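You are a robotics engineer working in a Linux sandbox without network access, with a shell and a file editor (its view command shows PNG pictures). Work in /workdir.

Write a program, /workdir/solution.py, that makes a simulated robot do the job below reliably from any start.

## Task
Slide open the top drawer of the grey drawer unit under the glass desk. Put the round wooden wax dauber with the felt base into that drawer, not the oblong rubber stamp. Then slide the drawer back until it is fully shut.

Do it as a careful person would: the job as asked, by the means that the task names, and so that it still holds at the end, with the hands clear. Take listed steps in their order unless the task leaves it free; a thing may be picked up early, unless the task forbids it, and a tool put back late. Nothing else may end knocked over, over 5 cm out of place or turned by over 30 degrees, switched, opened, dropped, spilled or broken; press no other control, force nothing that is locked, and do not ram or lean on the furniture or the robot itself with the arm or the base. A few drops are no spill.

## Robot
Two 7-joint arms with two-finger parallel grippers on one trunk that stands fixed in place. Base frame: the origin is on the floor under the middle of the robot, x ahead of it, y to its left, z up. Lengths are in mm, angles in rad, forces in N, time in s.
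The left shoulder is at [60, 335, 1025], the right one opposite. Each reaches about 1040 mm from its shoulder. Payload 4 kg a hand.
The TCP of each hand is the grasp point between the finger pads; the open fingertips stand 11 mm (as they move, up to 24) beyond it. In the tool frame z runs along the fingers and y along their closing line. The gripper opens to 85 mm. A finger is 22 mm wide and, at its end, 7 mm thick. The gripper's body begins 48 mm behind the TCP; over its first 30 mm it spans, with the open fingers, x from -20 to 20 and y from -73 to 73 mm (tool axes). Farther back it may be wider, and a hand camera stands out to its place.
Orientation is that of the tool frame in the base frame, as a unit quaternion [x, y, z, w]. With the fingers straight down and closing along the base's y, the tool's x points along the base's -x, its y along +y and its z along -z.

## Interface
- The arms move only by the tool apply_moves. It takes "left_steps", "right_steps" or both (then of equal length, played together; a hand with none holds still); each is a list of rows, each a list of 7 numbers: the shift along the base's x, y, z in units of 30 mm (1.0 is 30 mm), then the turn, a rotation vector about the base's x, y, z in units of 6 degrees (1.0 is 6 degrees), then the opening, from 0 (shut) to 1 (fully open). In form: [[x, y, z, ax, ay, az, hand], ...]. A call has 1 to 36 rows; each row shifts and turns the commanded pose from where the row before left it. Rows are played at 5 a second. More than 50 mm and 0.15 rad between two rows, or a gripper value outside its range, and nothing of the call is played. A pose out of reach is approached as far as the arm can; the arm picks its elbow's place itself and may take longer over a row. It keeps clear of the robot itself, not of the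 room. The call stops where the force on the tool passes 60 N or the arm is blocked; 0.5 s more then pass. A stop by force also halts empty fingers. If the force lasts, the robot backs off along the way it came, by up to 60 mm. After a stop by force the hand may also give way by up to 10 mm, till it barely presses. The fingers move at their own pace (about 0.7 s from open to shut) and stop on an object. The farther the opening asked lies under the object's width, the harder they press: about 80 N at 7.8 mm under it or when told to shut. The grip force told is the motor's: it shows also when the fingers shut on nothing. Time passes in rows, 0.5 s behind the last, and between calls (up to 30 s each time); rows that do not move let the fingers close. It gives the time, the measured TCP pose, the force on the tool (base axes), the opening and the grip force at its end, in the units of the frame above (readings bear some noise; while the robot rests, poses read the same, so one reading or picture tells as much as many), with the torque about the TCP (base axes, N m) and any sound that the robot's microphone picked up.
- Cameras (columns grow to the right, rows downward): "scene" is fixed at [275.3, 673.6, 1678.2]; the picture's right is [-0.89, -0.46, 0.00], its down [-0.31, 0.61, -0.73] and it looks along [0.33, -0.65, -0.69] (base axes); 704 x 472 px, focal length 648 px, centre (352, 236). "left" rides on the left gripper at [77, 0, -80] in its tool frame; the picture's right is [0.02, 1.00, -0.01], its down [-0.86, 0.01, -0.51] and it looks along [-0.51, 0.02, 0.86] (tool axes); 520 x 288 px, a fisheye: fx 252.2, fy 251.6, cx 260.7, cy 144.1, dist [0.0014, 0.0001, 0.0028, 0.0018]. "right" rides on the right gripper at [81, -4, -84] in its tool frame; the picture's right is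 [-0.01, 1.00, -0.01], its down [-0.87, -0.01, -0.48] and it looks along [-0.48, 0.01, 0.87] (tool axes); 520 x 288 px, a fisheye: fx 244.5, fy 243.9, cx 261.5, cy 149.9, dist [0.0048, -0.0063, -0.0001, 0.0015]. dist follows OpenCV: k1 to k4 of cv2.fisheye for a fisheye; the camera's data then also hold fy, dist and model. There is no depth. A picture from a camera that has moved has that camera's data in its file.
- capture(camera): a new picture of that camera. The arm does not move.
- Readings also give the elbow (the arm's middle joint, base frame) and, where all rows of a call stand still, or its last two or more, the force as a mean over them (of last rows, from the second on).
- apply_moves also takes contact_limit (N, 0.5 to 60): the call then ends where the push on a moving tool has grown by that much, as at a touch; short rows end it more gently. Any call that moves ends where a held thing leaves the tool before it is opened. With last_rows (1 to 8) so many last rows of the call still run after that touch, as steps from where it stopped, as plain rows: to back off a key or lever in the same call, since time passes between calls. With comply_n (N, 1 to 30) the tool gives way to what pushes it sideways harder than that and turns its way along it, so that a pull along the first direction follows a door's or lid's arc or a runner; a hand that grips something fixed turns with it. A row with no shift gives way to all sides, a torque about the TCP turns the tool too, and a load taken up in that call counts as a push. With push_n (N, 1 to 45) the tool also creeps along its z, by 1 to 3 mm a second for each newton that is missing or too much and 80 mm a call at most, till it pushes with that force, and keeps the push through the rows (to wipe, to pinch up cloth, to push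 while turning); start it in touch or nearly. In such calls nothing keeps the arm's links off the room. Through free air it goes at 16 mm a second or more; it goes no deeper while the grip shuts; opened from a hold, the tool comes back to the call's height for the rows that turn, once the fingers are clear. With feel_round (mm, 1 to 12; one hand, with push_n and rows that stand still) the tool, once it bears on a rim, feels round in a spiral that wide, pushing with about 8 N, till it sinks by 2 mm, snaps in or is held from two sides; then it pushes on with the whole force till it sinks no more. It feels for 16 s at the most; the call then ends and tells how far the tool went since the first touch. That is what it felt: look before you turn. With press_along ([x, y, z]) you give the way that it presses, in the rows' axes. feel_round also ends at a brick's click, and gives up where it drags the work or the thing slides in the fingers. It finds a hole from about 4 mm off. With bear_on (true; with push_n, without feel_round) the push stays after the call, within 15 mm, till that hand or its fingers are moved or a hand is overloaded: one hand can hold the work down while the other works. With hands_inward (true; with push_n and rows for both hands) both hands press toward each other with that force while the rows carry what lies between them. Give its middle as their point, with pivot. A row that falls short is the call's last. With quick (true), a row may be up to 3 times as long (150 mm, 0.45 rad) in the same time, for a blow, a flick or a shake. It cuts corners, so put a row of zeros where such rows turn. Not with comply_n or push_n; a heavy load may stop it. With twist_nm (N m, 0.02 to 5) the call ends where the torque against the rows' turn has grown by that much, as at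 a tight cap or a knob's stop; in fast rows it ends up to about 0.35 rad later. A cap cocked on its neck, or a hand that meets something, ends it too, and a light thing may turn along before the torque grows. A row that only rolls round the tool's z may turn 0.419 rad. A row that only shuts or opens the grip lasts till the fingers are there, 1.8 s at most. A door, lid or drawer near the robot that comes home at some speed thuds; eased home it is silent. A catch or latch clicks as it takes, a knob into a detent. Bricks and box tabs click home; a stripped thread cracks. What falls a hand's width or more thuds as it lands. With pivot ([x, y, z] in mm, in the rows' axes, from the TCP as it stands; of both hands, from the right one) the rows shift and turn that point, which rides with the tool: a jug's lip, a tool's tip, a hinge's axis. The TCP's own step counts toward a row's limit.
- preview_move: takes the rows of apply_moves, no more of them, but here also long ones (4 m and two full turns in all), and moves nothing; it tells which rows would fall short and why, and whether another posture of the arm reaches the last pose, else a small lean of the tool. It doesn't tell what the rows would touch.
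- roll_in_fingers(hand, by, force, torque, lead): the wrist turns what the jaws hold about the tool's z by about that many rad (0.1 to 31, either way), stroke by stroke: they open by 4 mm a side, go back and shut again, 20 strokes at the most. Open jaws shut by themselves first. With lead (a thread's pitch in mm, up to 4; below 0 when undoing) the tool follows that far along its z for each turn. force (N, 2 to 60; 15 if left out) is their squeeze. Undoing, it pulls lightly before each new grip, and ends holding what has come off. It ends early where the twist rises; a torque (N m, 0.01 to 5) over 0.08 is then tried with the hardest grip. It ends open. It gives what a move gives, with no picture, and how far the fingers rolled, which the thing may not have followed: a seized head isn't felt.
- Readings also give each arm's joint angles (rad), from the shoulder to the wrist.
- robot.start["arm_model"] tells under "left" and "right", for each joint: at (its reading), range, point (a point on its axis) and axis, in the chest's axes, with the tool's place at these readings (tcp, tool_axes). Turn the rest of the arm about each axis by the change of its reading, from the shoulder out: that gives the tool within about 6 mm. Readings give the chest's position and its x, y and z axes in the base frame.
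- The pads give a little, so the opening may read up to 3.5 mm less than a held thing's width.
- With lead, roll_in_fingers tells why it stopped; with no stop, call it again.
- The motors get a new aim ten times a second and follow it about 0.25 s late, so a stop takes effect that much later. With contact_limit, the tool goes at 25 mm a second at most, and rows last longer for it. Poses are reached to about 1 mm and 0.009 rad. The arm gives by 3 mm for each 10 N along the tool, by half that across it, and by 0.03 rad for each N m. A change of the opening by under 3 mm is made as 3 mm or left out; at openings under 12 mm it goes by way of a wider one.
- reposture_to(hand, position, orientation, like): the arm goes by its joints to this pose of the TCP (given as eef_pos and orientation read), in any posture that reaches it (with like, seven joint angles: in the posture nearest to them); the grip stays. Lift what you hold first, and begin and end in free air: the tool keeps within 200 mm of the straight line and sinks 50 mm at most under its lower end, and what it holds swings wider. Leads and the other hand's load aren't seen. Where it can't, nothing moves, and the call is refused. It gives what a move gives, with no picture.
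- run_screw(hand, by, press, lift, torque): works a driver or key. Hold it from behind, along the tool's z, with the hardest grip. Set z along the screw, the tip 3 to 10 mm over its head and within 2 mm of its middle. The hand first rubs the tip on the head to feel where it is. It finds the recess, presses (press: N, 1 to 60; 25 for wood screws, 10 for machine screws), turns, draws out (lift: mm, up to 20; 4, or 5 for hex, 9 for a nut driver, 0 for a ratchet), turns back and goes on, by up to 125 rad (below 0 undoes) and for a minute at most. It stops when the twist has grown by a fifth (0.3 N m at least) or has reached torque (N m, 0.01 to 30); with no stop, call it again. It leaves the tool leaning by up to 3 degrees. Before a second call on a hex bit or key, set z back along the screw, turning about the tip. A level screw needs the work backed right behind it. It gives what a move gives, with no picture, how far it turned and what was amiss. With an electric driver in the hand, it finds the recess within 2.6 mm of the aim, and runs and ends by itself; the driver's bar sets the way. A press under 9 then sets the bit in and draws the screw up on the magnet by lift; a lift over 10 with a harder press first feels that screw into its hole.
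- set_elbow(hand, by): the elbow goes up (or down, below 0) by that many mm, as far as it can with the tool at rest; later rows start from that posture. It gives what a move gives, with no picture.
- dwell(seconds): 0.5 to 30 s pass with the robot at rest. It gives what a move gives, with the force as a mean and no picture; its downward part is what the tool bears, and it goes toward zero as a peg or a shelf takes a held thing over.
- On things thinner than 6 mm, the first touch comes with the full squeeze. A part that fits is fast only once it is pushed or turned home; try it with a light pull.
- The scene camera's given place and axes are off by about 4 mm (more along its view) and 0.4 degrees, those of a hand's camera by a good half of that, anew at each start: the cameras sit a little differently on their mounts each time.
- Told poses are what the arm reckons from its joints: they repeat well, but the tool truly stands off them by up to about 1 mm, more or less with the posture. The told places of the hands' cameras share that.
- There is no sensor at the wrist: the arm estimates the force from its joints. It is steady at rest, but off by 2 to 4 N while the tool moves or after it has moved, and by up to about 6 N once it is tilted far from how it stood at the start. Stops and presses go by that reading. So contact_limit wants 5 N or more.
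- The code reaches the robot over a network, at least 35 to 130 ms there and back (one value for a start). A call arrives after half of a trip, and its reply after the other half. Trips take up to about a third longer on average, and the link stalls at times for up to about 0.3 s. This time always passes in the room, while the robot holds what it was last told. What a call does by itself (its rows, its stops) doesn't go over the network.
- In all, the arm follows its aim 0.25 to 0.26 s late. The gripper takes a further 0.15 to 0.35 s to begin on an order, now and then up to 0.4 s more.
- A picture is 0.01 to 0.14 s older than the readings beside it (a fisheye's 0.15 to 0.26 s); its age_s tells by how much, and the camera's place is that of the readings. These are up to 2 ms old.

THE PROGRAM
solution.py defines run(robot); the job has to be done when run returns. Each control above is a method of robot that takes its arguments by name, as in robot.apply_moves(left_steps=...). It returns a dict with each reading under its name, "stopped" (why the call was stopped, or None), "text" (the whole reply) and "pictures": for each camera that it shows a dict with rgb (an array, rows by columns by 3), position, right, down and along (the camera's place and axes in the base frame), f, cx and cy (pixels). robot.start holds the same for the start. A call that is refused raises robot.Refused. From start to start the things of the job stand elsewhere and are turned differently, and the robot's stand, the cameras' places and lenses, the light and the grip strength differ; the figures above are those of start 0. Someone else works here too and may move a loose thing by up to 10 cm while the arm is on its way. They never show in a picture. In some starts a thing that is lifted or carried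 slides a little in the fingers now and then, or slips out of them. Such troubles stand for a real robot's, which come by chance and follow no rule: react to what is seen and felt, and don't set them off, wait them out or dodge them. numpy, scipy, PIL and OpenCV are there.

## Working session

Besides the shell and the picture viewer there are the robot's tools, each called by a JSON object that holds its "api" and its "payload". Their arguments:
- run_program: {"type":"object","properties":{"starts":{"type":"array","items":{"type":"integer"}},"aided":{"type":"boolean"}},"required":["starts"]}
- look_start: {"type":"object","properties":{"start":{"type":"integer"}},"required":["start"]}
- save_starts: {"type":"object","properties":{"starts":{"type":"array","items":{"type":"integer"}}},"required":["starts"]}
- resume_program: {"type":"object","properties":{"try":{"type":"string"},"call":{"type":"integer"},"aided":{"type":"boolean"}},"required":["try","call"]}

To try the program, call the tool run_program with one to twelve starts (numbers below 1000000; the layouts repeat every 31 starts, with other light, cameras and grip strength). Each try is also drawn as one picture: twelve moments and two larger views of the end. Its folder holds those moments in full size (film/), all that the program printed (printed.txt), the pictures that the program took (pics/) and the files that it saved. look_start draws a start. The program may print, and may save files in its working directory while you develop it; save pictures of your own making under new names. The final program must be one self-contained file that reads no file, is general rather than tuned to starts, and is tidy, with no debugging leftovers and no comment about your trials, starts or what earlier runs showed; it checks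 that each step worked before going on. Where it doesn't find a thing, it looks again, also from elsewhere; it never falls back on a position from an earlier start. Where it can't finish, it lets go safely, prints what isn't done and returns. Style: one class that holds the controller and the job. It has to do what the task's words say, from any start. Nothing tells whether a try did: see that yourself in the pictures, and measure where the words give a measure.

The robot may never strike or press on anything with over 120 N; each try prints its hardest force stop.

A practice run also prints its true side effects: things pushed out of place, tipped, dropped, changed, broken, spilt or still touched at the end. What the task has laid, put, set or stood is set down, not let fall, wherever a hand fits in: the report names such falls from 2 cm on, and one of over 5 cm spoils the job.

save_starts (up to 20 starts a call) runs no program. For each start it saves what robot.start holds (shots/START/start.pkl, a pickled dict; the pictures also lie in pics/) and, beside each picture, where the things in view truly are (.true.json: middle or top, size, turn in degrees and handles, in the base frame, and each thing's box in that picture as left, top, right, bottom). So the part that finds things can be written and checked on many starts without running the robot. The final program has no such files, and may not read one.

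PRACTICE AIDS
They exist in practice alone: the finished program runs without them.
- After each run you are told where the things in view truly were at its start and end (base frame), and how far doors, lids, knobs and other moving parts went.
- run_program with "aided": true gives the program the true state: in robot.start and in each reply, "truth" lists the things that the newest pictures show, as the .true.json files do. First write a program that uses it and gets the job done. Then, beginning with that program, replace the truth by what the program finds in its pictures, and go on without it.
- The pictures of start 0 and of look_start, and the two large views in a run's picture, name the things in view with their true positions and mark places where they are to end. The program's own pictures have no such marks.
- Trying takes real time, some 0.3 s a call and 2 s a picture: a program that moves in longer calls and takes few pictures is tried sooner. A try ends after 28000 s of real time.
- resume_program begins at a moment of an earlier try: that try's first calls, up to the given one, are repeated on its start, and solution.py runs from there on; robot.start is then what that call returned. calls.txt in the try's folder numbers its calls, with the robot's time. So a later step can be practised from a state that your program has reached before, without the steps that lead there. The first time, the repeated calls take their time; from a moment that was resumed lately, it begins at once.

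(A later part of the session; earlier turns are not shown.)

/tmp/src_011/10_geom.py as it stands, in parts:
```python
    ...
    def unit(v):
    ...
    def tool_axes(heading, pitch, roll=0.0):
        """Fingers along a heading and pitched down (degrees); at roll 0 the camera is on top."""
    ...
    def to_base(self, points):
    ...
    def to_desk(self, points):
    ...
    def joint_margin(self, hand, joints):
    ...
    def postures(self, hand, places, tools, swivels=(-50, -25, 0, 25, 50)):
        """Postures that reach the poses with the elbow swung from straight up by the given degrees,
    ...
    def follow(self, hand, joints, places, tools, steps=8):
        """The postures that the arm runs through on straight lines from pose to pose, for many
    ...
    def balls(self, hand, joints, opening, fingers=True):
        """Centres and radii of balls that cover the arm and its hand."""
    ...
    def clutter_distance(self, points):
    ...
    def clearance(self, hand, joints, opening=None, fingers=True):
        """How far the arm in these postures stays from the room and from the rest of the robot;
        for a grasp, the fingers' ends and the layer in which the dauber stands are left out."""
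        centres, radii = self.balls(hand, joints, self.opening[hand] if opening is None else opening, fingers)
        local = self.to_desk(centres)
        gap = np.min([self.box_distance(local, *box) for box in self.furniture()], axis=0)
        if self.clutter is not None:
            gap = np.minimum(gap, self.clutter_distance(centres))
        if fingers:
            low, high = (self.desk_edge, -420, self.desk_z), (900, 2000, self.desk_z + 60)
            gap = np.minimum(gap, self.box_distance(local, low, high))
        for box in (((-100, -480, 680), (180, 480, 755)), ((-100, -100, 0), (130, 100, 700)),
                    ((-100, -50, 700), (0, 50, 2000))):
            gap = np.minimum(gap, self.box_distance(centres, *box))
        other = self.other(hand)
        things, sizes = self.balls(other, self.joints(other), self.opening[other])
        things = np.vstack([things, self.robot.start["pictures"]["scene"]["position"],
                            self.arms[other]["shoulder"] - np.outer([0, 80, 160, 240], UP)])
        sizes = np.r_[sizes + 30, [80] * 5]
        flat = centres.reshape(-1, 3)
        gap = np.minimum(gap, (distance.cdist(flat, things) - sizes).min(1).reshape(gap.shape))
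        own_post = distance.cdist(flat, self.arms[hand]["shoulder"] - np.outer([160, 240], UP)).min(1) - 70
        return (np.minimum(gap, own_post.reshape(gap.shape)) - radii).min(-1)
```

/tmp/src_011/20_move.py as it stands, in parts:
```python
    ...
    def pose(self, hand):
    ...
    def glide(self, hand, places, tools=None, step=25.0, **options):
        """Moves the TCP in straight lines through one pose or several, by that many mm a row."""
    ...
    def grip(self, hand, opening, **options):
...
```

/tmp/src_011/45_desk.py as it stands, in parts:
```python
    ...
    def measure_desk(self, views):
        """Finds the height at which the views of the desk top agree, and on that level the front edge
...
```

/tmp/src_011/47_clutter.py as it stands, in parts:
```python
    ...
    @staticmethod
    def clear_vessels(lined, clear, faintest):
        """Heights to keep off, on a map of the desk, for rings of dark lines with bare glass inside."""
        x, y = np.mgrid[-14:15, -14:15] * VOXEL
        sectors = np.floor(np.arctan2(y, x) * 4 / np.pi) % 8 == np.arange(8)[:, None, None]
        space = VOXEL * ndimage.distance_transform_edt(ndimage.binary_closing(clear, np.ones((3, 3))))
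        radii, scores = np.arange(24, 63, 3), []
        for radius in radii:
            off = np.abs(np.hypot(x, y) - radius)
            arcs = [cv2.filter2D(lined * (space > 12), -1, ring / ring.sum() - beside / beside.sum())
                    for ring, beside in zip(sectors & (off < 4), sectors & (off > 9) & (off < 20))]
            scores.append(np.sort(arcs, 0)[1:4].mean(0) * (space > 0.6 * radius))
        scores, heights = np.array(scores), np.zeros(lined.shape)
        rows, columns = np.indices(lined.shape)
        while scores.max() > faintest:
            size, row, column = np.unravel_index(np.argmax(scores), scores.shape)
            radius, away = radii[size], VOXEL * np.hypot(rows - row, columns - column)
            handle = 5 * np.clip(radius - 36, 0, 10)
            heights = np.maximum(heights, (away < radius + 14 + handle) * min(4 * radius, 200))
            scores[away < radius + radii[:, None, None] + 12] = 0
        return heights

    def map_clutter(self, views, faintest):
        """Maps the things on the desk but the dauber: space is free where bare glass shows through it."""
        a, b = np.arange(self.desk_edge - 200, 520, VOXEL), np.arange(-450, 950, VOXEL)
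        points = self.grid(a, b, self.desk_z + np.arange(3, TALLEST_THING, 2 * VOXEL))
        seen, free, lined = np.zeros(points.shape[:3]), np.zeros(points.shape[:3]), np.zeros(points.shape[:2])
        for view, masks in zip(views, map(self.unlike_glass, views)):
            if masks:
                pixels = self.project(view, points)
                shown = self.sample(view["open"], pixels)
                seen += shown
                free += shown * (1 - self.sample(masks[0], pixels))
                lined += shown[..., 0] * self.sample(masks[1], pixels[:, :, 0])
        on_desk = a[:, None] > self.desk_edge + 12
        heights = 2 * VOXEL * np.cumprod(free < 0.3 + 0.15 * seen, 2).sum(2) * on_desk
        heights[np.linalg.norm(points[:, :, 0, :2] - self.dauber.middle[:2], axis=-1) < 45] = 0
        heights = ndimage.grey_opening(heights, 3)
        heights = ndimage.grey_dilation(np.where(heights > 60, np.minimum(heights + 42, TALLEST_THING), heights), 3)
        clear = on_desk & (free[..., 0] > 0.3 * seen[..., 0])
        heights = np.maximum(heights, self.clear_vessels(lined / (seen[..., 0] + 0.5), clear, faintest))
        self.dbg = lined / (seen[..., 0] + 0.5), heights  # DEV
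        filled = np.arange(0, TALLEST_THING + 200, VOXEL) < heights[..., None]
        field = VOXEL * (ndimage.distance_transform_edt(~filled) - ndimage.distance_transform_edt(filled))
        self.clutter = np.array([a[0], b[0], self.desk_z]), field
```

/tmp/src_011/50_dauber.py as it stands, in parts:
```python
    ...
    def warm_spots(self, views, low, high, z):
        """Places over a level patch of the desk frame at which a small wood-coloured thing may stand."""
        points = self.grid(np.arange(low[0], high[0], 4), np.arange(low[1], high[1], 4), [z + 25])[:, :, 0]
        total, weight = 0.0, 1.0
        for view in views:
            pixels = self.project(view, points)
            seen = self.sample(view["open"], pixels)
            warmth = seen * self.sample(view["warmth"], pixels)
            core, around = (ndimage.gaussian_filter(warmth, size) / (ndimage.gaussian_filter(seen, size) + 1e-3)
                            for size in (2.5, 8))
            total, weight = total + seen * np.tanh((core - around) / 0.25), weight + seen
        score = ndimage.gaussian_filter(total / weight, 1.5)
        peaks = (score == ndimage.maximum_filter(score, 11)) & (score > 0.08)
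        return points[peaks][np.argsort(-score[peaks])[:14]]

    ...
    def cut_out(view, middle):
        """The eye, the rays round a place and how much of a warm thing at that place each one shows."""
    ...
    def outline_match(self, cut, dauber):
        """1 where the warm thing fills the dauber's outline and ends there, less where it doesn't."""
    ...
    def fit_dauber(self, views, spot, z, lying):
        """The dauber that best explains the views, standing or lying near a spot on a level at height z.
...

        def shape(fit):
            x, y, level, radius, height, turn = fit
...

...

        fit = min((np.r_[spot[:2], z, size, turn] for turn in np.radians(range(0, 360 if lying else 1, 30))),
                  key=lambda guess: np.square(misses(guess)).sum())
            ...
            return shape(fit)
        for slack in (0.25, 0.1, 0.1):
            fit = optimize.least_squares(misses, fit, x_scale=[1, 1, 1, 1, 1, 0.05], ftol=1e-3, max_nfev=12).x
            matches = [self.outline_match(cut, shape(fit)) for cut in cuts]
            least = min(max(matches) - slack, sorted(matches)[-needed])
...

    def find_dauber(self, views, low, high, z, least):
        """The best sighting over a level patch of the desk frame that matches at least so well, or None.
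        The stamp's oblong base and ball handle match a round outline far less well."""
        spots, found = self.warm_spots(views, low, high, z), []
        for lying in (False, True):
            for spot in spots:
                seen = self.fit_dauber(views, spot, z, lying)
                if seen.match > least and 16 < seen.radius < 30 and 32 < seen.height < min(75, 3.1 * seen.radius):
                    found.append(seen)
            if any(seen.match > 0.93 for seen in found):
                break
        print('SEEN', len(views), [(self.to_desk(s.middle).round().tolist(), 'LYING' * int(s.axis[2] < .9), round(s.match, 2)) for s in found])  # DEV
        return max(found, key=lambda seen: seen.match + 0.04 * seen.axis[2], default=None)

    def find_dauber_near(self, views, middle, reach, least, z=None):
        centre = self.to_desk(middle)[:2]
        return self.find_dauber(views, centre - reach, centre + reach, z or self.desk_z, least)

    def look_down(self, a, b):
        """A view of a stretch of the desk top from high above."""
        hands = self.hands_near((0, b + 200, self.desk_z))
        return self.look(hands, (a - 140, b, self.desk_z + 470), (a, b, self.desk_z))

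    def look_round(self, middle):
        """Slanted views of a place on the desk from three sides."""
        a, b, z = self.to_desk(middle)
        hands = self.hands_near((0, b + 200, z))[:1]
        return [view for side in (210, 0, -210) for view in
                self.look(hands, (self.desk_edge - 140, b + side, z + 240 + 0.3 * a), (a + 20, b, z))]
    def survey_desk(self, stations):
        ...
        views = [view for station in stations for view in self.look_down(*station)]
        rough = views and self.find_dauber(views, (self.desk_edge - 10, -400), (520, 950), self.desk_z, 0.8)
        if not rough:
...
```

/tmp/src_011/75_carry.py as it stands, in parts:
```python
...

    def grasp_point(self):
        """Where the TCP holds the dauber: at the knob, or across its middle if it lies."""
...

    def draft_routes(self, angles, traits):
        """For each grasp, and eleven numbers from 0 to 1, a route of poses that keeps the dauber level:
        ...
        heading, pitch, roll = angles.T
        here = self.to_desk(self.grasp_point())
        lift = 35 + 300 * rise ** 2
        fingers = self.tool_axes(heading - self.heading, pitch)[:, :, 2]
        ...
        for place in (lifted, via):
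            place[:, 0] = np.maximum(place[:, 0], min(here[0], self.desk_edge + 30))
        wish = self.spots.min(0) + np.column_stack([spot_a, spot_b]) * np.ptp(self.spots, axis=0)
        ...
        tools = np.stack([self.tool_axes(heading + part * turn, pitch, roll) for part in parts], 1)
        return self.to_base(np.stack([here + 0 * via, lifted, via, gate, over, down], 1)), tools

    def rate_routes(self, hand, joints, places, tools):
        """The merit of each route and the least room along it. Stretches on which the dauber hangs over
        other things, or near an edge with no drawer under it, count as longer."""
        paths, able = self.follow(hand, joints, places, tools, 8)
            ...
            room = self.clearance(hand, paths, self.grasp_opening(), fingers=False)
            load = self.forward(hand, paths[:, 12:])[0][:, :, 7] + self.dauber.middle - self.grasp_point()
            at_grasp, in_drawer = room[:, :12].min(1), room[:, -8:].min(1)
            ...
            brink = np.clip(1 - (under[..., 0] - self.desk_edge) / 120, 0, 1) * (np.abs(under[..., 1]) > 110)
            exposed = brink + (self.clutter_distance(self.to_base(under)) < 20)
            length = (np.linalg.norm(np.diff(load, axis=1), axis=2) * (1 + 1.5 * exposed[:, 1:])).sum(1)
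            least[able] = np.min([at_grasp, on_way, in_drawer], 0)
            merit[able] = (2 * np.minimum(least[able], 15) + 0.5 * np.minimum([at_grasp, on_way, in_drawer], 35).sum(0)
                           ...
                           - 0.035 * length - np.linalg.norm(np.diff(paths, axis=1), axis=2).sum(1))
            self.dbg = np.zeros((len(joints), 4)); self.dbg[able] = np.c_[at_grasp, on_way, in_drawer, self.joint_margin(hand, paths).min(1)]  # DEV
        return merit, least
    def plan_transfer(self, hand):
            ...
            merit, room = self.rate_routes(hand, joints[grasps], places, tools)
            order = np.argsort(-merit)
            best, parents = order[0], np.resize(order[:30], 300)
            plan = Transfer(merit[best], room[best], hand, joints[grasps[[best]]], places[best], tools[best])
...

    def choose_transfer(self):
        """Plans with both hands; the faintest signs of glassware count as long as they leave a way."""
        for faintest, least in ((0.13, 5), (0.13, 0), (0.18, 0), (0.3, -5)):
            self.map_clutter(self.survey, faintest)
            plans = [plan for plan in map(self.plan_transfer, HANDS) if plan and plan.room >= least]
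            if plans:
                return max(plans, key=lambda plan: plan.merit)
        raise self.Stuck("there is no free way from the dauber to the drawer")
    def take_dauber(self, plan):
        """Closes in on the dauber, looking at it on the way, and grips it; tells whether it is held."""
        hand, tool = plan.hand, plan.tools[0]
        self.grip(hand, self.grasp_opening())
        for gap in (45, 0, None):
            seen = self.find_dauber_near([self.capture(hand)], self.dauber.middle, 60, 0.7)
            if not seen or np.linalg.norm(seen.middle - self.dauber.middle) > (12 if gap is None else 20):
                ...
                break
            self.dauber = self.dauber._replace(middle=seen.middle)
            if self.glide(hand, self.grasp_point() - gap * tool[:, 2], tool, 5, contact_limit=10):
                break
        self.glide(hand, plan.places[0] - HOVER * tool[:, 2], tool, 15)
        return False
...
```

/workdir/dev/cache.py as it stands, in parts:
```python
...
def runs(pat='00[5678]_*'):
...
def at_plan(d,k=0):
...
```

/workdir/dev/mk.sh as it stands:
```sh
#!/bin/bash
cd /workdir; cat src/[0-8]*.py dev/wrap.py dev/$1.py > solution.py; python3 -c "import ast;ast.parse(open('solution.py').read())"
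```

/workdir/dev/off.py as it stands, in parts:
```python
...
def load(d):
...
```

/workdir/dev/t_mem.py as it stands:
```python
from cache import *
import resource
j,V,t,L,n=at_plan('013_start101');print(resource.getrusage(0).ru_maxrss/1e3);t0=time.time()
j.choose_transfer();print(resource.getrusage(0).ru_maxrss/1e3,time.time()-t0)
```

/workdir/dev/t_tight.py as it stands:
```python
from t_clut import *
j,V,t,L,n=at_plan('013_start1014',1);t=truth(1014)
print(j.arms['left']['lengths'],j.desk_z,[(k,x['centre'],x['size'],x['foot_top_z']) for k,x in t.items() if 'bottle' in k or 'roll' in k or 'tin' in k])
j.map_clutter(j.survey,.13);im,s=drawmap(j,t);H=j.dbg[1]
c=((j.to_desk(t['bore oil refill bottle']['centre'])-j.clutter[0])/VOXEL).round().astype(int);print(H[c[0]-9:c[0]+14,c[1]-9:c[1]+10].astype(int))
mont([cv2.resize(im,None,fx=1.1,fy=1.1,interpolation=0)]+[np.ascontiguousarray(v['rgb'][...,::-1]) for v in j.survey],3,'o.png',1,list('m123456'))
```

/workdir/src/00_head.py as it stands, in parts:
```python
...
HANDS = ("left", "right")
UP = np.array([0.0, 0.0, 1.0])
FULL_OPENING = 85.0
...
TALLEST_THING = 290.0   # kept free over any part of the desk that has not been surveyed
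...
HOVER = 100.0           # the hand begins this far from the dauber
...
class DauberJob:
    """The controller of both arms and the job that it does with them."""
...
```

View /workdir/dev/o.png

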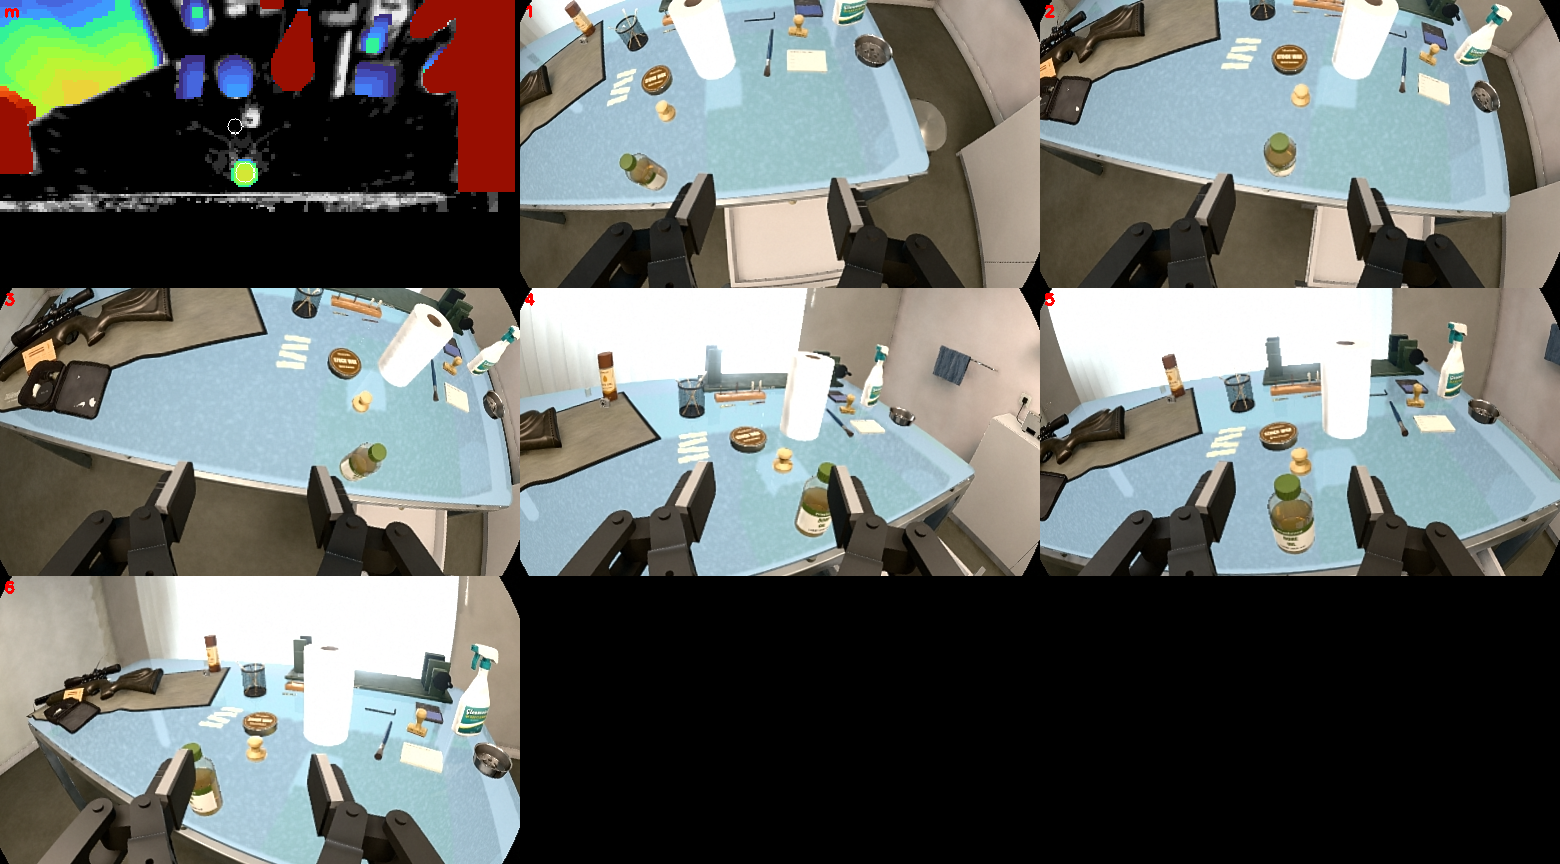

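```bash
cd /workdir && cp -r src /tmp/src_013 && python3 - <<'EOF'
def edit(p,*pairs):
    s=open(p).read()
    for a,b in pairs:
        if isinstance(a,tuple): a=s[s.index(a[0]):s.index(a[1])]
        assert s.count(a)==1,(p,a,s.count(a))
        s=s.replace(a,b)
    open(p,'w').write(s)
open('dev/ed.py','w').write('''def edit(p,*pairs):
    p='/workdir/src/'+p;s=open(p).read()
    for a,b in pairs:
        if isinstance(a,tuple): a=s[s.index(a[0]):s.index(a[1]) if a[1] else None]
        assert s.count(a)==1,(p,a,s.count(a))
        s=s.replace(a,b)
    open(p,'w').write(s)
''')
edit('src/10_geom.py',('''        centres, radii = self.balls(hand, joints, self.opening[hand] if''','''        if joints.size > 20000:
            return np.concatenate([self.clearance(hand, half, opening, fingers) for half in np.array_split(joints, 2)])
        centres, radii = self.balls(hand, joints, self.opening[hand] if'''))
edit('src/50_dauber.py',
(("        fit = min((np.r_[spot[:2], z, size, turn]","        for slack in"),'''        def refine(guess):
            return optimize.least_squares(misses, guess, x_scale=[1, 1, 1, 1, 1, 0.05], ftol=1e-3, max_nfev=12)

        guesses = [np.r_[spot[:2], z, size, turn] for turn in np.radians(range(0, 360 if lying else 1, 90))]
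        needed = max(len(cuts) // 2, min(len(views), 2))
        if len(cuts) < needed:
            return shape(guesses[0])
        fit = min(map(refine, guesses), key=lambda result: result.cost).x
'''),
("            fit = optimize.least_squares(misses, fit, x_scale=[1, 1, 1, 1, 1, 0.05], ftol=1e-3, max_nfev=12).x\n","            fit = refine(fit).x\n"))
edit('src/75_carry.py',
(("    def grasp_point(self):","    def draft_routes("),'''    def grasp_point(self, tools):
        """Where the TCP holds the dauber: at the knob; if it lies, across its base or by both its ends."""
        middle, axis, radius, height, _ = self.dauber
        closing = tools[..., 1]
        if axis[2] > 0.9:
            return middle + 0 * closing + UP * max(0.33 * height, 25 - 0.2 * height)
        across = np.abs(closing @ axis[:, None]) < 0.7
        return middle + UP * (27 - 0.85 * radius) - 0.3 * height * across * axis * [1, 1, 0]

    def grasp_opening(self):
        _, axis, radius, height, _ = self.dauber
        return min(28 + (1.44 * radius if axis[2] > 0.9 else max(2 * radius, height)), FULL_OPENING)

    def grasp_faults(self, tools):
        """What speaks against each grasp: other things close to its fingertips, or a slanting hold."""
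        tips = self.grasp_point(tools) + 8 * tools[..., 2]
        aside = (self.grasp_opening() / 2 + 4) * tools[..., 1]
        crowding = np.clip(20 - self.clutter_distance([tips + aside, tips - aside]).min(0), 0, 30)
        slant = np.degrees(np.arcsin(np.abs(tools[..., 1] @ self.unit(self.dauber.axis * [1, 1, 0])).clip(0, 1)))
        return crowding + 0.04 * np.minimum(slant, 1.5 * (90 - slant)) ** 2

    def plan_grasps(self, hand):
        """Good postures from which to close in on the dauber, along the fingers or more steeply,
        with their heading, pitch and roll."""
        angles = np.array(list(itertools.product(range(0, 360, 4), (90, 82, 74, 68, *range(62, 19, -3)), (0, 180))))
        tools = self.tool_axes(*angles.T)
        places = self.grasp_point(tools)
        joints, index = self.postures(hand, places, tools, (-25, 0, 25))
        if not len(joints):
            return joints, angles[index]
        room = self.clearance(hand, joints, self.grasp_opening(), fingers=False)
        merit = np.minimum(room, 30) + 0.15 * angles[index, 1] - 0.5 * self.grasp_faults(tools[index])
        best = np.argsort(self.random.normal(0, 4, len(merit)) - merit)[:160]
        joints, index = joints[best], index[best]
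        ways = tools[index, :, 2]
        ways[:, :2] *= self.random.uniform(0.15, 1, (len(ways), 1))
        paths, able = self.follow(hand, joints, (places[index] - HOVER * self.unit(ways))[:, None], tools[index, None])
        able &= self.clearance(hand, paths, self.grasp_opening(), fingers=False).min(1) > -5
        return paths[able, -1], angles[index[able]]

'''),
('''        here = self.to_desk(self.grasp_point())
''','''        here = self.to_desk(self.grasp_point(self.tool_axes(heading, pitch, roll)))
'''),
("np.maximum(place[:, 0], min(here[0], self.desk_edge + 30))","np.maximum(place[:, 0], np.minimum(here[:, 0], self.desk_edge + 30))"),
("[here + 0 * via, lifted,","[here, lifted,"),
("[:, :, 7] + self.dauber.middle - self.grasp_point()","[:, :, 7] + self.dauber.middle - places[:, :1]"),
('''            exposed = brink + (self.clutter_distance(self.to_base(under)) < 20)
            length = (np.linalg.norm(np.diff(load, axis=1), axis=2) * (1 + 1.5 * exposed[:, 1:])).sum(1)
''','''            height = np.clip((load[..., 2] - self.desk_z - 60) / 120, 0, 1)
            exposed = brink + height + (self.clutter_distance(self.to_base(under)) < 20)
            length = (np.linalg.norm(np.diff(load, axis=1), axis=2) * (1 + 1.5 * exposed[:, 1:])).sum(1)
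'''),
('''Stretches on which the dauber hangs over
        other things, or near an edge with no drawer under it, count as longer."""''','''Stretches on which the dauber hangs high,
        over other things, or near an edge with no drawer under it, count as longer."""'''),
("            order = np.argsort(-merit)\n","            merit -= self.grasp_faults(tools[:, 0])\n            order = np.argsort(-merit)\n"),
('''        hand, tool = plan.hand, plan.tools[0]
''','''        hand, tool = plan.hand, plan.tools[0]
        hover = self.pose(hand)[0]
        way = self.unit(plan.places[0] - hover)
'''),
("self.dauber._replace(middle=seen.middle)","self.dauber._replace(middle=seen.middle)"),
("self.grasp_point() - gap * tool[:, 2], tool, 5","self.grasp_point(tool) - gap * way, tool, 5"),
("self.glide(hand, plan.places[0] - HOVER * tool[:, 2], tool, 15)","self.glide(hand, hover, tool, 15)"),
)
EOF
cd dev; python3 t_ly.py | tail -12; python3 t_mem.py | cut -c1-100; cat > t_t2.py <<'EOF'
from cache import *
for d,k in (('013_start1014',1),('013_start1014',0),('013_start65',0),('010_start10',0),('010_start4',0)):
    j,V,t,L,n=at_plan(d,k);print(d)
    try: j.choose_transfer()
    except j.Stuck as e: print(e)
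EOF
python3 t_t2.py | grep -v '[0-9] $'
```

```text
14 6 11.831969771780399
   0 [3.31 1.68 5.76] [0. 0. 1.] 21.4 45.7 0.71 [0.76 0.65]
   1 [ 1.14 -0.99 -1.05] [-0.58 -0.79 -0.21] 21.2 47.3 0.93 [0.91 0.91 0.95]
14 4 10.524893775726937
   0 [4.82 1.42 7.52] [0. 0. 1.] 21.5 45.4 0.65 [0.52 0.78]
   1 [ 0.58 -0.64  0.91] [-0.57 -0.8  -0.21] 21.2 46.8 0.9 [0.89 0.84 0.91]
14 2 11.831969771780399
   0 [5.28 3.6  5.24] [0. 0. 1.] 21.4 43.0 0.68 [0.78 0.56 0.71]
   1 [-0.68  0.32  0.93] [-0.56 -0.8  -0.21] 21.0 47.5 0.96 [0.95 0.95 0.94 0.97 0.97]
14 5 11.831969771780399
   0 [4.23 3.35 6.93] [0. 0. 1.] 21.3 46.5 0.7 [0.76 0.64]
   1 [-0.01 -0.13  1.73] [-0.57 -0.79 -0.21] 21.1 46.8 0.94 [0.86 0.94 0.94 0.93]
383.268
PLAN left 157 182 merit 71 [48.1  48.22 13.66  0.38] [12 62  0] -145.0 
PLAN left 157 298 merit 80 [46.63 46.78 18.8   0.57] [356  62   0] -138.0 [[-24, 148, 837], [-24, 14
PLAN right 149 843 merit 81 [38.03 38.03 16.59  0.6 ] [328  68   0] -146.0 
PLAN right 149 300 merit 81 [38.03 38.03 16.31  0.73] [328  68   0] -142.0 [[-24, 148, 837], [-24, 1
621.748 10.545259475708008
013_start1014
PLAN left 25 246 merit 2 [ 6.6  16.24 17.65  0.29] [324  35   0] -134.0 [[202, 268, 702], [202, 268, 790], [200, 130, 790], [12, -100, 790], [-67, -36, 790]]
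013_start1014
PLAN left 123 286 merit 14 [ 6.21 25.8  31.71  0.24] [336  56   0] -133.0 [[176, 311, 701], [176, 311, 818], [51, 79, 818], [12, 22, 818], [-85, -6, 818]]
013_start65
PLAN left 160 271 merit 29 [48.12 33.21 29.47  0.47] [340  50   0] -120.0 [[109, 305, 746], [36, 322, 964], [38, 271, 964], [0, 100, 964], [-84, 42, 964]]
PLAN right 160 300 merit 36 [37.39 33.36 21.33  0.48] [32 41  0] -42.0 [[109, 305, 746], [10, 178, 966], [10, 107, 966], [0, 100, 966], [-102, 75, 966]]
010_start10
PLAN left 158 278 merit 59 [54.28 17.48 19.65  0.41] [ 84  74 180] 120.0 [[-24, 308, 704], [-26, 306, 740], [-26, 296, 740], [-36, 100, 740], [-125, 60, 740]]
010_start4
PLAN left 103 284 merit -19 [ 4.87  9.4  10.93  0.28] [312  32   0] -143.0 [[157, 432, 884], [129, 466, 920], [-33, 482, 920], [-48, 49, 920], [-125, 30, 920]]
PLAN left 96 282 merit -20 [ 4.93  6.37 14.54  0.39] [312  26   0] 180.0 [[157, 432, 884], [122, 475, 921], [-38, 464, 921], [-48, -18, 921], [-182, -72, 921]]
```

```bash
cd /workdir/dev && python3 - <<'EOF'
from ed import edit
edit('75_carry.py',
(("            least[able] = np.min([at_grasp","            self.dbg = np.zeros((len(joints), 4)); self.dbg[able]"),'''            rooms = np.array([at_grasp, on_way, in_drawer])
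            least[able] = rooms.min(0)
            merit[able] = ((2 * np.minimum(rooms, 15) + 0.5 * np.minimum(rooms, 35)).sum(0) - 15 * tools[:, 0, 2, 2]
                           + 30 * np.minimum(self.joint_margin(hand, paths).min(1), 0.5)
                           - 0.035 * length - np.linalg.norm(np.diff(paths, axis=1), axis=2).sum(1))
'''),
(("    def choose_transfer(self):","            plans = [plan"),'''    def choose_transfer(self):
        """Plans with both hands; the faintest signs of glassware and ample room over tall things count
        as long as they leave a way."""
        for faintest, headroom, least in ((0.13, 42, 5), (0.13, 42, 0), (0.13, 24, 0), (0.18, 24, 0), (0.3, 12, -5)):
            self.map_clutter(self.survey, faintest, headroom)
            print('TIER', faintest, headroom, least)  # DEV
'''))
edit('47_clutter.py',("def map_clutter(self, views, faintest):","def map_clutter(self, views, faintest, headroom):"),
("        heights = ndimage.grey_dilation(np.where(heights > 60, np.minimum(heights + 42, TALLEST_THING), heights), 3)\n","        heights = ndimage.grey_dilation(np.minimum(heights + headroom * (heights > 60), TALLEST_THING), 3)\n"))
EOF
sed -i 's/,\.13)/,.13,42)/' t_clut.py t_tight.py
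cat > t_move.py <<'EOF'
from cache import *
import io,contextlib
from multiprocessing import Pool
def one(d):
    try: j,V,t,L,n=at_plan(d)
    except Exception as e: return ''
    d0=j.dauber;mc=j.map_clutter;rng=np.random.default_rng(n);out=''
    def m(*a):
        now=j.dauber;j.dauber=d0;mc(*a);j.dauber=now
    j.map_clutter=m
    for k in range(3):
        m(j.survey,.13,42)
        for _ in range(200):
            an=rng.uniform(-2,2)+np.radians(j.heading);p=d0.middle+rng.uniform(50,100)*np.array([np.cos(an),np.sin(an),0])
            if j.to_desk(p)[0]>j.desk_edge+25 and j.clutter_distance(p[None])[0]>25: break
        j.dauber=d0._replace(middle=p)
        if k==2:
            an=rng.uniform(0,7);j.dauber=d0._replace(middle=np.r_[p[:2],j.desk_z+.85*d0.radius],axis=j.unit([np.cos(an),np.sin(an),-.22]))
        f=io.StringIO()
        with contextlib.redirect_stdout(f):
            try: P=j.choose_transfer();r=f"{P.hand[0]} room {P.room:.0f} fault {j.grasp_faults(P.tools[:1])[0]:.0f} lift {P.places[1,2]-P.places[0,2]:.0f}"
            except j.Stuck: r='STUCK'
        D=min(np.linalg.norm(p-j.arms[h]['shoulder']) for h in HANDS)
        out+=f" | {(j.to_desk(p)[:2]).round().astype(int).tolist()} D{D:.0f} T{f.getvalue().count('TIER')} {r}"
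    return f"{n}({n%31})"+out
if __name__=='__main__':
    ds=[d for d in runs('01[013]_*') if '011_start6' not in d or d[-1] in '79']
    with Pool(2) as p:
        for s in p.imap(one,ds):
            if s: print(s,flush=True)
EOF
OMP_NUM_THREADS=1 OPENBLAS_NUM_THREADS=1 timeout 1500 python3 t_move.py > /tmp/move.txt 2>&1; cat /tmp/move.txt
```

```text
1(1) | [216, 446] D1000 T1 l room 22 fault 0 lift 47 | [205, 308] D1007 T1 l room 14 fault 9 lift 36 | [174, 461] D959 T1 l room 19 fault 25 lift 39
10(10) | [-9, 363] D609 T1 l room 17 fault 0 lift 42 | [33, 310] D636 T1 l room 16 fault 0 lift 50 | [43, 371] D654 T1 l room 18 fault 0 lift 38
20(20) | [222, 225] D958 T1 l room 17 fault 0 lift 208 | [179, 205] D922 T5 r room 26 fault 0 lift 35 | [225, 262] D953 T1 l room 19 fault 10 lift 243
21(21) | [110, 490] D840 T1 l room 20 fault 0 lift 335 | [112, 458] D841 T1 l room 24 fault 0 lift 323 | [161, 467] D890 T1 l room 20 fault 0 lift 335
22(22) | [221, 276] D1004 T1 l room 15 fault 12 lift 169 | [163, 224] D963 T2 l room 2 fault 0 lift 105 | [184, 397] D953 T1 l room 26 fault 6 lift 135
26(26) | [212, 466] D835 T1 l room 12 fault 0 lift 47 | [137, 384] D750 T1 l room 11 fault 1 lift 35 | [175, 542] D828 T1 l room 16 fault 0 lift 36
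4(4) | [142, 506] D870 T1 l room 15 fault 0 lift 35 | [140, 483] D866 T1 l room 15 fault 0 lift 36 | [220, 461] D945 T1 l room 15 fault 22 lift 219
9(9) | [248, 382] D927 T1 l room 16 fault 0 lift 331 | [254, 413] D932 T5 l room -2 fault 0 lift 109 | [219, 249] D917 T4 l room 8 fault 69 lift 229
67(5) | [86, 356] D914 T1 l room 15 fault 0 lift 228 | [98, 378] D921 T1 l room 16 fault 0 lift 220 | [99, 402] D920 T1 l room 11 fault 8 lift 221
69(7) | [211, 498] D929 T1 l room 19 fault 0 lift 35 | [169, 335] D899 T1 l room 20 fault 0 lift 45 | [237, 490] D954 T1 l room 15 fault 23 lift 45
73(11) | [114, 66] D817 T1 l room 20 fault 0 lift 44 | [109, -12] D847 T1 l room 30 fault 0 lift 35 | [71, 21] D802 T1 l room 28 fault 1 lift 36
76(14) | [55, 476] D749 T1 l room 35 fault 0 lift 35 | [86, 440] D778 T1 l room 25 fault 0 lift 43 | [14, 317] D721 T1 l room 32 fault 0 lift 39
77(15) | [8, 298] D752 T1 r room 31 fault 1 lift 42 | [11, 171] D791 T1 r room 36 fault 0 lift 36 | [28, 181] D803 T1 l room 36 fault 0 lift 38
78(16) | [136, 13] D891 T1 r room 27 fault 0 lift 35 | [137, 50] D904 T1 r room 25 fault 0 lift 35 | [114, 5] D868 T1 l room 21 fault 0 lift 45
79(17) | [26, 442] D734 T1 l room 30 fault 0 lift 35 | [25, 440] D734 T1 l room 30 fault 0 lift 35 | [27, 332] D740 T1 l room 25 fault 1 lift 35
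80(18) | [41, 215] D819 T1 l room 33 fault 0 lift 35 | [68, 194] D851 T1 r room 35 fault 0 lift 35 | [86, 220] D859 T1 l room 32 fault 0 lift 35
87(25) | [110, 174] D909 T1 l room 18 fault 0 lift 36 | [44, 78] D869 T1 l room 18 fault 0 lift 35 | [82, 132] D890 T1 l room 15 fault 6 lift 41
89(27) | [104, 207] D910 T1 l room 27 fault 0 lift 35 | [50, 221] D857 T1 l room 29 fault 0 lift 35 | [113, 196] D922 T1 r room 19 fault 3 lift 39
101(8) | [9, 221] D826 T1 r room 14 fault 0 lift 53 | [41, 78] D796 T1 r room 17 fault 0 lift 45 | [-18, 216] D801 T1 r room 15 fault 2 lift 35
1013(21) | [95, 467] D824 T1 l room 26 fault 0 lift 317 | [130, 463] D859 T1 l room 29 fault 0 lift 334 | [115, 463] D844 T1 l room 21 fault 2 lift 335
1014(22) | [174, 410] D938 T1 l room 16 fault 0 lift 100 | [192, 391] D957 T1 l room 31 fault 0 lift 120 | [214, 374] D978 T1 l room 18 fault 24 lift 142
106(13) | [174, 219] D961 T1 l room 22 fault 0 lift 35 | [197, 98] D982 T1 l room 19 fault 0 lift 35 | [177, 225] D961 T1 l room 15 fault 7 lift 35
64(2) | [96, 173] D941 T1 r room 31 fault 0 lift 35 | [100, 33] D902 T1 r room 34 fault 0 lift 42 | [119, 152] D954 T1 r room 25 fault 0 lift 36
65(3) | [91, 231] D936 T1 r room 30 fault 0 lift 219 | [163, 275] D1003 T1 r room 15 fault 0 lift 223 | [93, 383] D920 T1 l room 25 fault 3 lift 223
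90(28) | [110, 417] D877 T1 l room 26 fault 0 lift 37 | [107, 463] D876 T1 l room 28 fault 0 lift 35 | [77, 498] D849 T1 l room 27 fault 0 lift 35
91(29) | [217, 106] D1025 T1 r room 24 fault 0 lift 35 | [174, 241] D948 T1 l room 27 fault 0 lift 44 | [177, 272] D944 T5 l room 0 fault 1 lift 72
92(30) | [190, 434] D931 T1 l room 23 fault 0 lift 207 | [196, 376] D941 T1 l room 26 fault 0 lift 214 | [115, 324] D874 T2 l room 13 fault 6 lift 335
93(0) | [73, 430] D883 T1 l room 15 fault 10 lift 70 | [171, 346] D985 T1 l room 15 fault 0 lift 36 | [143, 390] D953 T2 l room 4 fault 8 lift 46
99(6) | [84, 438] D791 T1 l room 14 fault 0 lift 39 | [76, 471] D784 T1 l room 15 fault 0 lift 35 | [57, 378] D769 T1 l room 13 fault 2 lift 52
```

```bash
cd /workdir/dev && python3 - <<'EOF'
from ed import edit
edit('75_carry.py',
(("    def choose_transfer(self):","            plans = [plan"),'''    def choose_transfer(self):
        """Plans with both hands; the faintest signs of glassware and the widest allowances count
        as long as they leave a way."""
        for faintest, allowance, least in ((0.13, 1, 5), (0.13, 1, 0), (0.13, 0.6, 0), (0.18, 0.6, 0),
                                           (0.18, 0.3, -5), (0.3, 0.3, -5)):
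            self.map_clutter(self.survey, faintest, allowance)
            print('TIER', faintest, allowance, least)  # DEV
'''))
edit('47_clutter.py',("def map_clutter(self, views, faintest, headroom):","def map_clutter(self, views, faintest, allowance):"),
('''space is free where bare glass shows through it."""''','''space is free where bare glass shows through it.
        The allowance (up to 1) is for what may not show, as a bottle's cap or a jug's handle."""'''),
("heights + headroom * (heights > 60)","heights + 42 * allowance * (heights > 60)"),
("def clear_vessels(lined, clear, faintest):","def clear_vessels(lined, clear, faintest, allowance):"),
("handle = 5 * np.clip","handle = 5 * allowance * np.clip"),
("clear, faintest))","clear, faintest, allowance))"))
edit('50_dauber.py',
(("    def find_dauber(self,","    def look_down("),'''    def find_dauber(self, views, low, high, z, least):
        """The sightings over a level patch of the desk frame that match at least so well, the best first.
        The stamp's oblong base and ball handle match a round outline far less well."""
        spots, found = self.warm_spots(views, low, high, z), []
        for lying, spot in itertools.product((False, True), spots):
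            if lying and any(seen.match > 0.92 for seen in found):
                break
            seen = self.fit_dauber(views, spot, z, lying)
            if seen.match > least and 16 < seen.radius < 30 and 32 < seen.height < min(75, 3.1 * seen.radius):
                found.append(seen)
        print('SEEN', len(views), [(self.to_desk(s.middle).round().tolist(), 'LYING' * int(s.axis[2] < .9), round(s.match, 2)) for s in found])  # DEV
        return sorted(found, key=lambda seen: -seen.match - 0.04 * seen.axis[2])

    def find_dauber_near(self, views, middle, reach, least, z=None):
        """The best such sighting near a place, or None."""
        centre = self.to_desk(middle)[:2]
        return next(iter(self.find_dauber(views, centre - reach, centre + reach, z or self.desk_z, least)), None)

    def showed_before(self, views, seen):
        """Whether earlier views already show the thing of this sighting in its place."""
        matches = [self.outline_match(cut, seen) for cut in (self.cut_out(view, seen.middle) for view in views) if cut]
        return bool(matches) and np.median(matches) > seen.match - 0.25

    def may_be_dauber(self, seen):
        """Not if the last survey showed that thing there and the dauber elsewhere."""
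        return not self.showed_before(self.survey, seen) or np.linalg.norm(seen.middle - self.dauber.middle) < 40

'''),
(("        rough = views and self.find_dauber(",None),'''        found = views and self.find_dauber(views, (self.desk_edge - 10, -400), (520, 950), self.desk_z, 0.75)
        for rough in list(filter(self.may_be_dauber, found))[:2]:
            more = views + self.look_round(rough.middle)
            self.measure_desk(more)
            seen = self.find_dauber_near(more, rough.middle, 140, 0.8 if self.survey else 0.88)
            if seen and self.may_be_dauber(seen):
                self.dauber, self.survey = seen, more
                return True
        return False

'''))
EOF
sed -i 's/,\.13,42)/,.13,1)/' t_clut.py t_tight.py t_move.py
cat > t_ly2.py <<'EOF'
from cache import *
for d,rs in (('013_start65',((60,70),(83,102),(113,130))),('011_start64',((243,252),(263,287))),('011_start80',((76,86),)),('013_start90',((93,103),))):
    j,V,t,L,n=at_plan(d)
    for lo,hi in rs:
        U=[v for v in V if lo<=v['n']<=hi and v['tag']=='survey'];t0=time.time()
        F=j.find_dauber(U,(j.desk_edge-10,-400),(520,950),j.desk_z,.65)
        print('   ',round(time.time()-t0),'s',[(bool(j.may_be_dauber(s)),round(float(np.median([j.outline_match(c,s) for c in (j.cut_out(v,s.middle) for v in j.survey) if c])),2)) for s in F],[round(s.match,2) for s in F])
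EOF
python3 t_ly2.py
```

```text
SEEN 3 [([413.0, -86.0, 736.0], '', 0.74), ([158.0, 400.0, 730.0], '', 0.71), ([294.0, 314.0, 734.0], 'LYING', 0.65), ([156.0, 397.0, 723.0], 'LYING', 0.93)]
    6 s [(True, 0.0), (False, 0.69), (True, 0.0), (False, 0.47)] [0.93, 0.74, 0.71, 0.65]
SEEN 4 [([411.0, -86.0, 737.0], '', 0.74), ([47.0, 83.0, 740.0], '', 0.69), ([407.0, -78.0, 725.0], 'LYING', 0.74), ([48.0, 81.0, 735.0], 'LYING', 0.72), ([155.0, 398.0, 725.0], 'LYING', 0.9), ([526.0, -117.0, 723.0], 'LYING', 0.66)]
    11 s [(True, 0.0), (False, 0.69), (True, 0.33), (False, 0.53), (True, 0.28), (True, 0.4)] [0.9, 0.74, 0.69, 0.74, 0.72, 0.66]
SEEN 5 [([409.0, -83.0, 740.0], '', 0.78), ([159.0, 402.0, 731.0], '', 0.7), ([462.0, -202.0, 750.0], '', 0.7), ([155.0, 398.0, 726.0], 'LYING', 0.94)]
    10 s [(True, 0.0), (False, 0.71), (True, -0.0), (False, 0.5)] [0.94, 0.78, 0.7, 0.7]
SEEN 3 [([300.0, -65.0, 812.0], '', 0.79), ([431.0, -57.0, 799.0], 'LYING', 0.66)]
    8 s [(False, 0.74), (True, 0.36)] [0.79, 0.66]
SEEN 7 [([529.0, 713.0, 811.0], '', 0.78), ([298.0, -63.0, 815.0], '', 0.8), ([531.0, 712.0, 803.0], 'LYING', 0.88), ([438.0, 216.0, 800.0], 'LYING', 0.69), ([434.0, 309.0, 805.0], 'LYING', 0.68), ([465.0, 446.0, 795.0], 'LYING', 0.72), ([156.0, -107.0, 808.0], 'LYING', 0.68)]
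    19 s [(True, 0.5), (False, 0.78), (True, 0.42), (False, 0.59), (False, 0.53), (False, 0.44), (True, 0.36)] [0.88, 0.8, 0.78, 0.72, 0.69, 0.68, 0.68]
SEEN 3 [([443.0, -86.0, 777.0], '', 0.71)]
    10 s [(False, 0.59)] [0.71]
SEEN 3 [([420.0, -76.0, 757.0], '', 0.72), ([415.0, -78.0, 750.0], 'LYING', 0.68)]
    7 s [(False, 0.51), (True, 0.36)] [0.72, 0.68]
```

```bash
cd /workdir/dev && python3 - <<'EOF'
from ed import edit
edit('50_dauber.py',
(("    def showed_before(","    def look_down("),'''    def may_be_dauber(self, seen):
        """Not if the last survey showed a thing in this sighting's place, and the dauber elsewhere."""
        cuts = [cut for cut in (self.cut_out(view, seen.middle) for view in self.survey) if cut]
        return (not cuts or np.linalg.norm(seen.middle - self.dauber.middle) < 45
                or np.median([self.outline_match(cut, seen) for cut in cuts]) < 0.3)

'''),
("0.8 if self.survey else 0.88","0.83 if self.survey else 0.88"),
('''"""Places over a level patch of the desk frame at which a small wood-coloured thing may stand."""''','''"""Places within reach, over a level patch of the desk frame, where a small wood-coloured thing may be."""'''),
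('''        peaks = (score == ndimage.maximum_filter(score, 11)) & (score > 0.08)
''','''        away = np.min([np.linalg.norm(points - arm["shoulder"], axis=-1) for arm in self.arms.values()], 0)
        peaks = (score == ndimage.maximum_filter(score, 11)) & (score > 0.08) & (away < 1070)
'''))
EOF
cat > drop.py <<'EOF'
_carry = DauberJob.carry
def carry(self, plan, trail):
    if not hasattr(self, 'dropped'):
        self.dropped = True; hand = plan.hand; place, tool = self.pose(hand)
        ax = self.unit(np.cross(tool[:, 1], UP)) * self.random.choice([-1, 1]) if tool[2, 2] < -0.9 else tool[:, 2] * self.random.choice([-1.5, 1.5])
        self.glide(hand, place + 60 * UP, Rotation.from_rotvec(ax * 0.9).as_matrix() @ tool, 8)
        self.grip(hand, 60); self.glide(hand, place + 80 * UP, tool, 8); self.grip(hand, 0)
        return False
    return _carry(self, plan, trail)
DauberJob.carry = carry
EOF
cat full.py >> drop.py; cd ..; bash dev/mk.sh drop
```

```text
(no output)
```

{"api": "run_program", "payload": {"starts": [105,69,73,76,77,89,106,91], "aided": true}}

```text
start 105: the program ran to its end; ended at 450 s after 165 calls; force stops 0; side effects: none; picture: runs/014_start105/film.png
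truly, at the start (base frame, mm): top drawer unit drawer middle [1027.0, -280.0, 499.0], slid to 0.0 (shut 0.0, open 511.0); felt wax dauber middle [865.0, -231.0, 824.0], turned 71.0 degrees
truly, at the end (base frame, mm): top drawer unit drawer middle [1027.0, -280.0, 499.0], slid to 0.0 (shut 0.0, open 511.0); felt wax dauber middle [927.0, -247.0, 514.0], turned 96.0 degrees
truly, parts that move: top drawer unit drawer slides from 0 (shut) to 511 (open) mm: 0 at the start, 0 to 295.5 on the way, 0 at the end; middle drawer unit drawer slides from 0 (shut) to 511 (open) mm: 0 at the start, 0 to 0 on the way, 0 at the end

start 69: the program ran to its end; ended at 341 s after 127 calls; force stops 0; side effects: none; picture: runs/014_start69/film.png
truly, at the start (base frame, mm): top drawer unit drawer middle [997.0, -124.0, 496.0], slid to 0.0 (shut 0.0, open 444.0); felt wax dauber middle [954.0, 292.0, 790.0], turned 1.0 degrees
truly, at the end (base frame, mm): top drawer unit drawer middle [997.0, -124.0, 496.0], slid to 0.1 (shut 0.0, open 444.0); felt wax dauber middle [963.0, -112.0, 508.0], turned -124.0 degrees
truly, parts that move: top drawer unit drawer slides from 0 (shut) to 444 (open) mm: 0 at the start, 0 to 300.1 on the way, 0.1 at the end; middle drawer unit drawer slides from 0 (shut) to 444 (open) mm: 0 at the start, 0 to 0 on the way, 0 at the end; bottom drawer unit drawer slides from 0 (shut) to 444 (open) mm: 0 at the start, 0 to 0 on the way, 0 at the end; kit case lid turns from 0 (shut) to 200 (open) degrees: 189.6 at the start, 189.6 to 189.6 on the way, 189.6 at the end

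start 73: the program ran to its end; ended at 431 s after 149 calls; force stops 0; side effects: none; picture: runs/014_start73/film.png
truly, at the start (base frame, mm): top drawer unit drawer middle [919.0, 524.0, 452.0], slid to 0.0 (shut 0.0, open 422.0); felt wax dauber middle [739.0, 463.0, 699.0], turned -56.0 degrees; kitchen roll middle [664.0, 617.0, 778.0], turned 102.0 degrees; bore oil refill bottle cap middle [808.0, 570.0, 794.0], turned -166.0 degrees; bore oil refill bottle middle [808.0, 570.0, 736.0], turned -166.0 degrees
truly, at the end (base frame, mm): top drawer unit drawer middle [919.0, 524.0, 452.0], slid to 0.0 (shut 0.0, open 422.0)
truly, parts that move: top drawer unit drawer slides from 0 (shut) to 422 (open) mm: 0 at the start, 0 to 305.4 on the way, 0 at the end; middle drawer unit drawer slides from 0 (shut) to 422 (open) mm: 0 at the start, 0 to 0 on the way, 0 at the end; bottom drawer unit drawer slides from 0 (shut) to 422 (open) mm: 0 at the start, 0 to 0 on the way, 0 at the end; spray bottle trigger turns from 0 (shut) to 20 (open) degrees: -0 at the start, -0 to -0 on the way, -0 at the end

start 76: the program ran to its end; ended at 416 s after 143 calls; force stops 0; side effects: none; picture: runs/014_start76/film.png
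truly, at the start (base frame, mm): top drawer unit drawer middle [1026.0, -55.0, 504.0], slid to 0.0 (shut 0.0, open 510.0); felt wax dauber middle [755.0, 308.0, 844.0], turned 54.0 degrees
truly, at the end (base frame, mm): top drawer unit drawer middle [1026.0, -55.0, 504.0], slid to 0.0 (shut 0.0, open 510.0); felt wax dauber middle [1072.0, -166.0, 511.0], turned 46.0 degrees
truly, parts that move: top drawer unit drawer slides from 0 (shut) to 510 (open) mm: 0 at the start, 0 to 299.8 on the way, 0 at the end; middle drawer unit drawer slides from 0 (shut) to 510 (open) mm: 0 at the start, 0 to 0 on the way, 0 at the end

start 77: the program ran to its end; ended at 457 s after 165 calls; force stops 0; side effects: none; picture: runs/014_start77/film.png
truly, at the start (base frame, mm): top drawer unit drawer middle [1010.0, -118.0, 531.0], slid to 0.0 (shut 0.0, open 455.0); felt wax dauber middle [744.0, 106.0, 851.0], turned -164.0 degrees; bath concentrate bottle cap middle [773.0, 240.0, 969.0], turned -84.0 degrees; bath concentrate bottle middle [773.0, 240.0, 899.0], turned -84.0 degrees
truly, at the end (base frame, mm): top drawer unit drawer middle [1010.0, -118.0, 531.0], slid to 0.1 (shut 0.0, open 455.0); felt wax dauber middle [955.0, -58.0, 544.0], turned 100.0 degrees
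truly, parts that move: top drawer unit drawer slides from 0 (shut) to 455 (open) mm: 0 at the start, 0 to 314.7 on the way, 0.1 at the end; middle drawer unit drawer slides from 0 (shut) to 455 (open) mm: 0 at the start, 0 to 0 on the way, 0 at the end

start 89: the program ran to its end; ended at 424 s after 155 calls; force stops 0; side effects: none; picture: runs/014_start89/film.png
truly, at the start (base frame, mm): top drawer unit drawer middle [1037.0, -123.0, 490.0], slid to 0.0 (shut 0.0, open 450.0); felt wax dauber middle [814.0, 48.0, 769.0], turned 93.0 degrees; bath concentrate bottle cap middle [943.0, 163.0, 876.0], turned -129.0 degrees
truly, at the end (base frame, mm): top drawer unit drawer middle [1037.0, -123.0, 490.0], slid to 0.0 (shut 0.0, open 450.0); felt wax dauber middle [990.0, -84.0, 502.0], turned 157.0 degrees
truly, parts that move: top drawer unit drawer slides from 0 (shut) to 450 (open) mm: 0 at the start, 0 to 287 on the way, 0 at the end; middle drawer unit drawer slides from 0 (shut) to 450 (open) mm: 0 at the start, 0 to 0 on the way, 0 at the end; bottom drawer unit drawer slides from 0 (shut) to 450 (open) mm: 0 at the start, 0 to 0 on the way, 0 at the end

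start 106: the program ran to its end; ended at 341 s after 128 calls; force stops 0; side effects: none; picture: runs/014_start106/film.png
truly, at the start (base frame, mm): top drawer unit drawer middle [1065.0, -163.0, 542.0], slid to 0.0 (shut 0.0, open 506.0); felt wax dauber middle [992.0, 11.0, 860.0], turned 104.0 degrees
truly, at the end (base frame, mm): top drawer unit drawer middle [1065.0, -163.0, 542.0], slid to 0.1 (shut 0.0, open 506.0); felt wax dauber middle [984.0, -178.0, 557.0], turned 49.0 degrees
truly, parts that move: top drawer unit drawer slides from 0 (shut) to 506 (open) mm: 0 at the start, 0 to 287.4 on the way, 0.1 at the end; middle drawer unit drawer slides from 0 (shut) to 506 (open) mm: 0 at the start, 0 to 0 on the way, 0 at the end

start 91: the program ran to its end; ended at 334 s after 122 calls; force stops 0; side effects: none; picture: runs/014_start91/film.png
truly, at the start (base frame, mm): top drawer unit drawer middle [1025.0, -113.0, 498.0], slid to 0.0 (shut 0.0, open 449.0); felt wax dauber middle [937.0, 64.0, 779.0], turned 27.0 degrees
truly, at the end (base frame, mm): top drawer unit drawer middle [1025.0, -113.0, 498.0], slid to 0.0 (shut 0.0, open 449.0); felt wax dauber middle [998.0, -80.0, 511.0], turned -75.0 degrees
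truly, parts that move: top drawer unit drawer slides from 0 (shut) to 449 (open) mm: 0 at the start, 0 to 303 on the way, 0 at the end; middle drawer unit drawer slides from 0 (shut) to 449 (open) mm: 0 at the start, 0 to 0 on the way, 0 at the end
```

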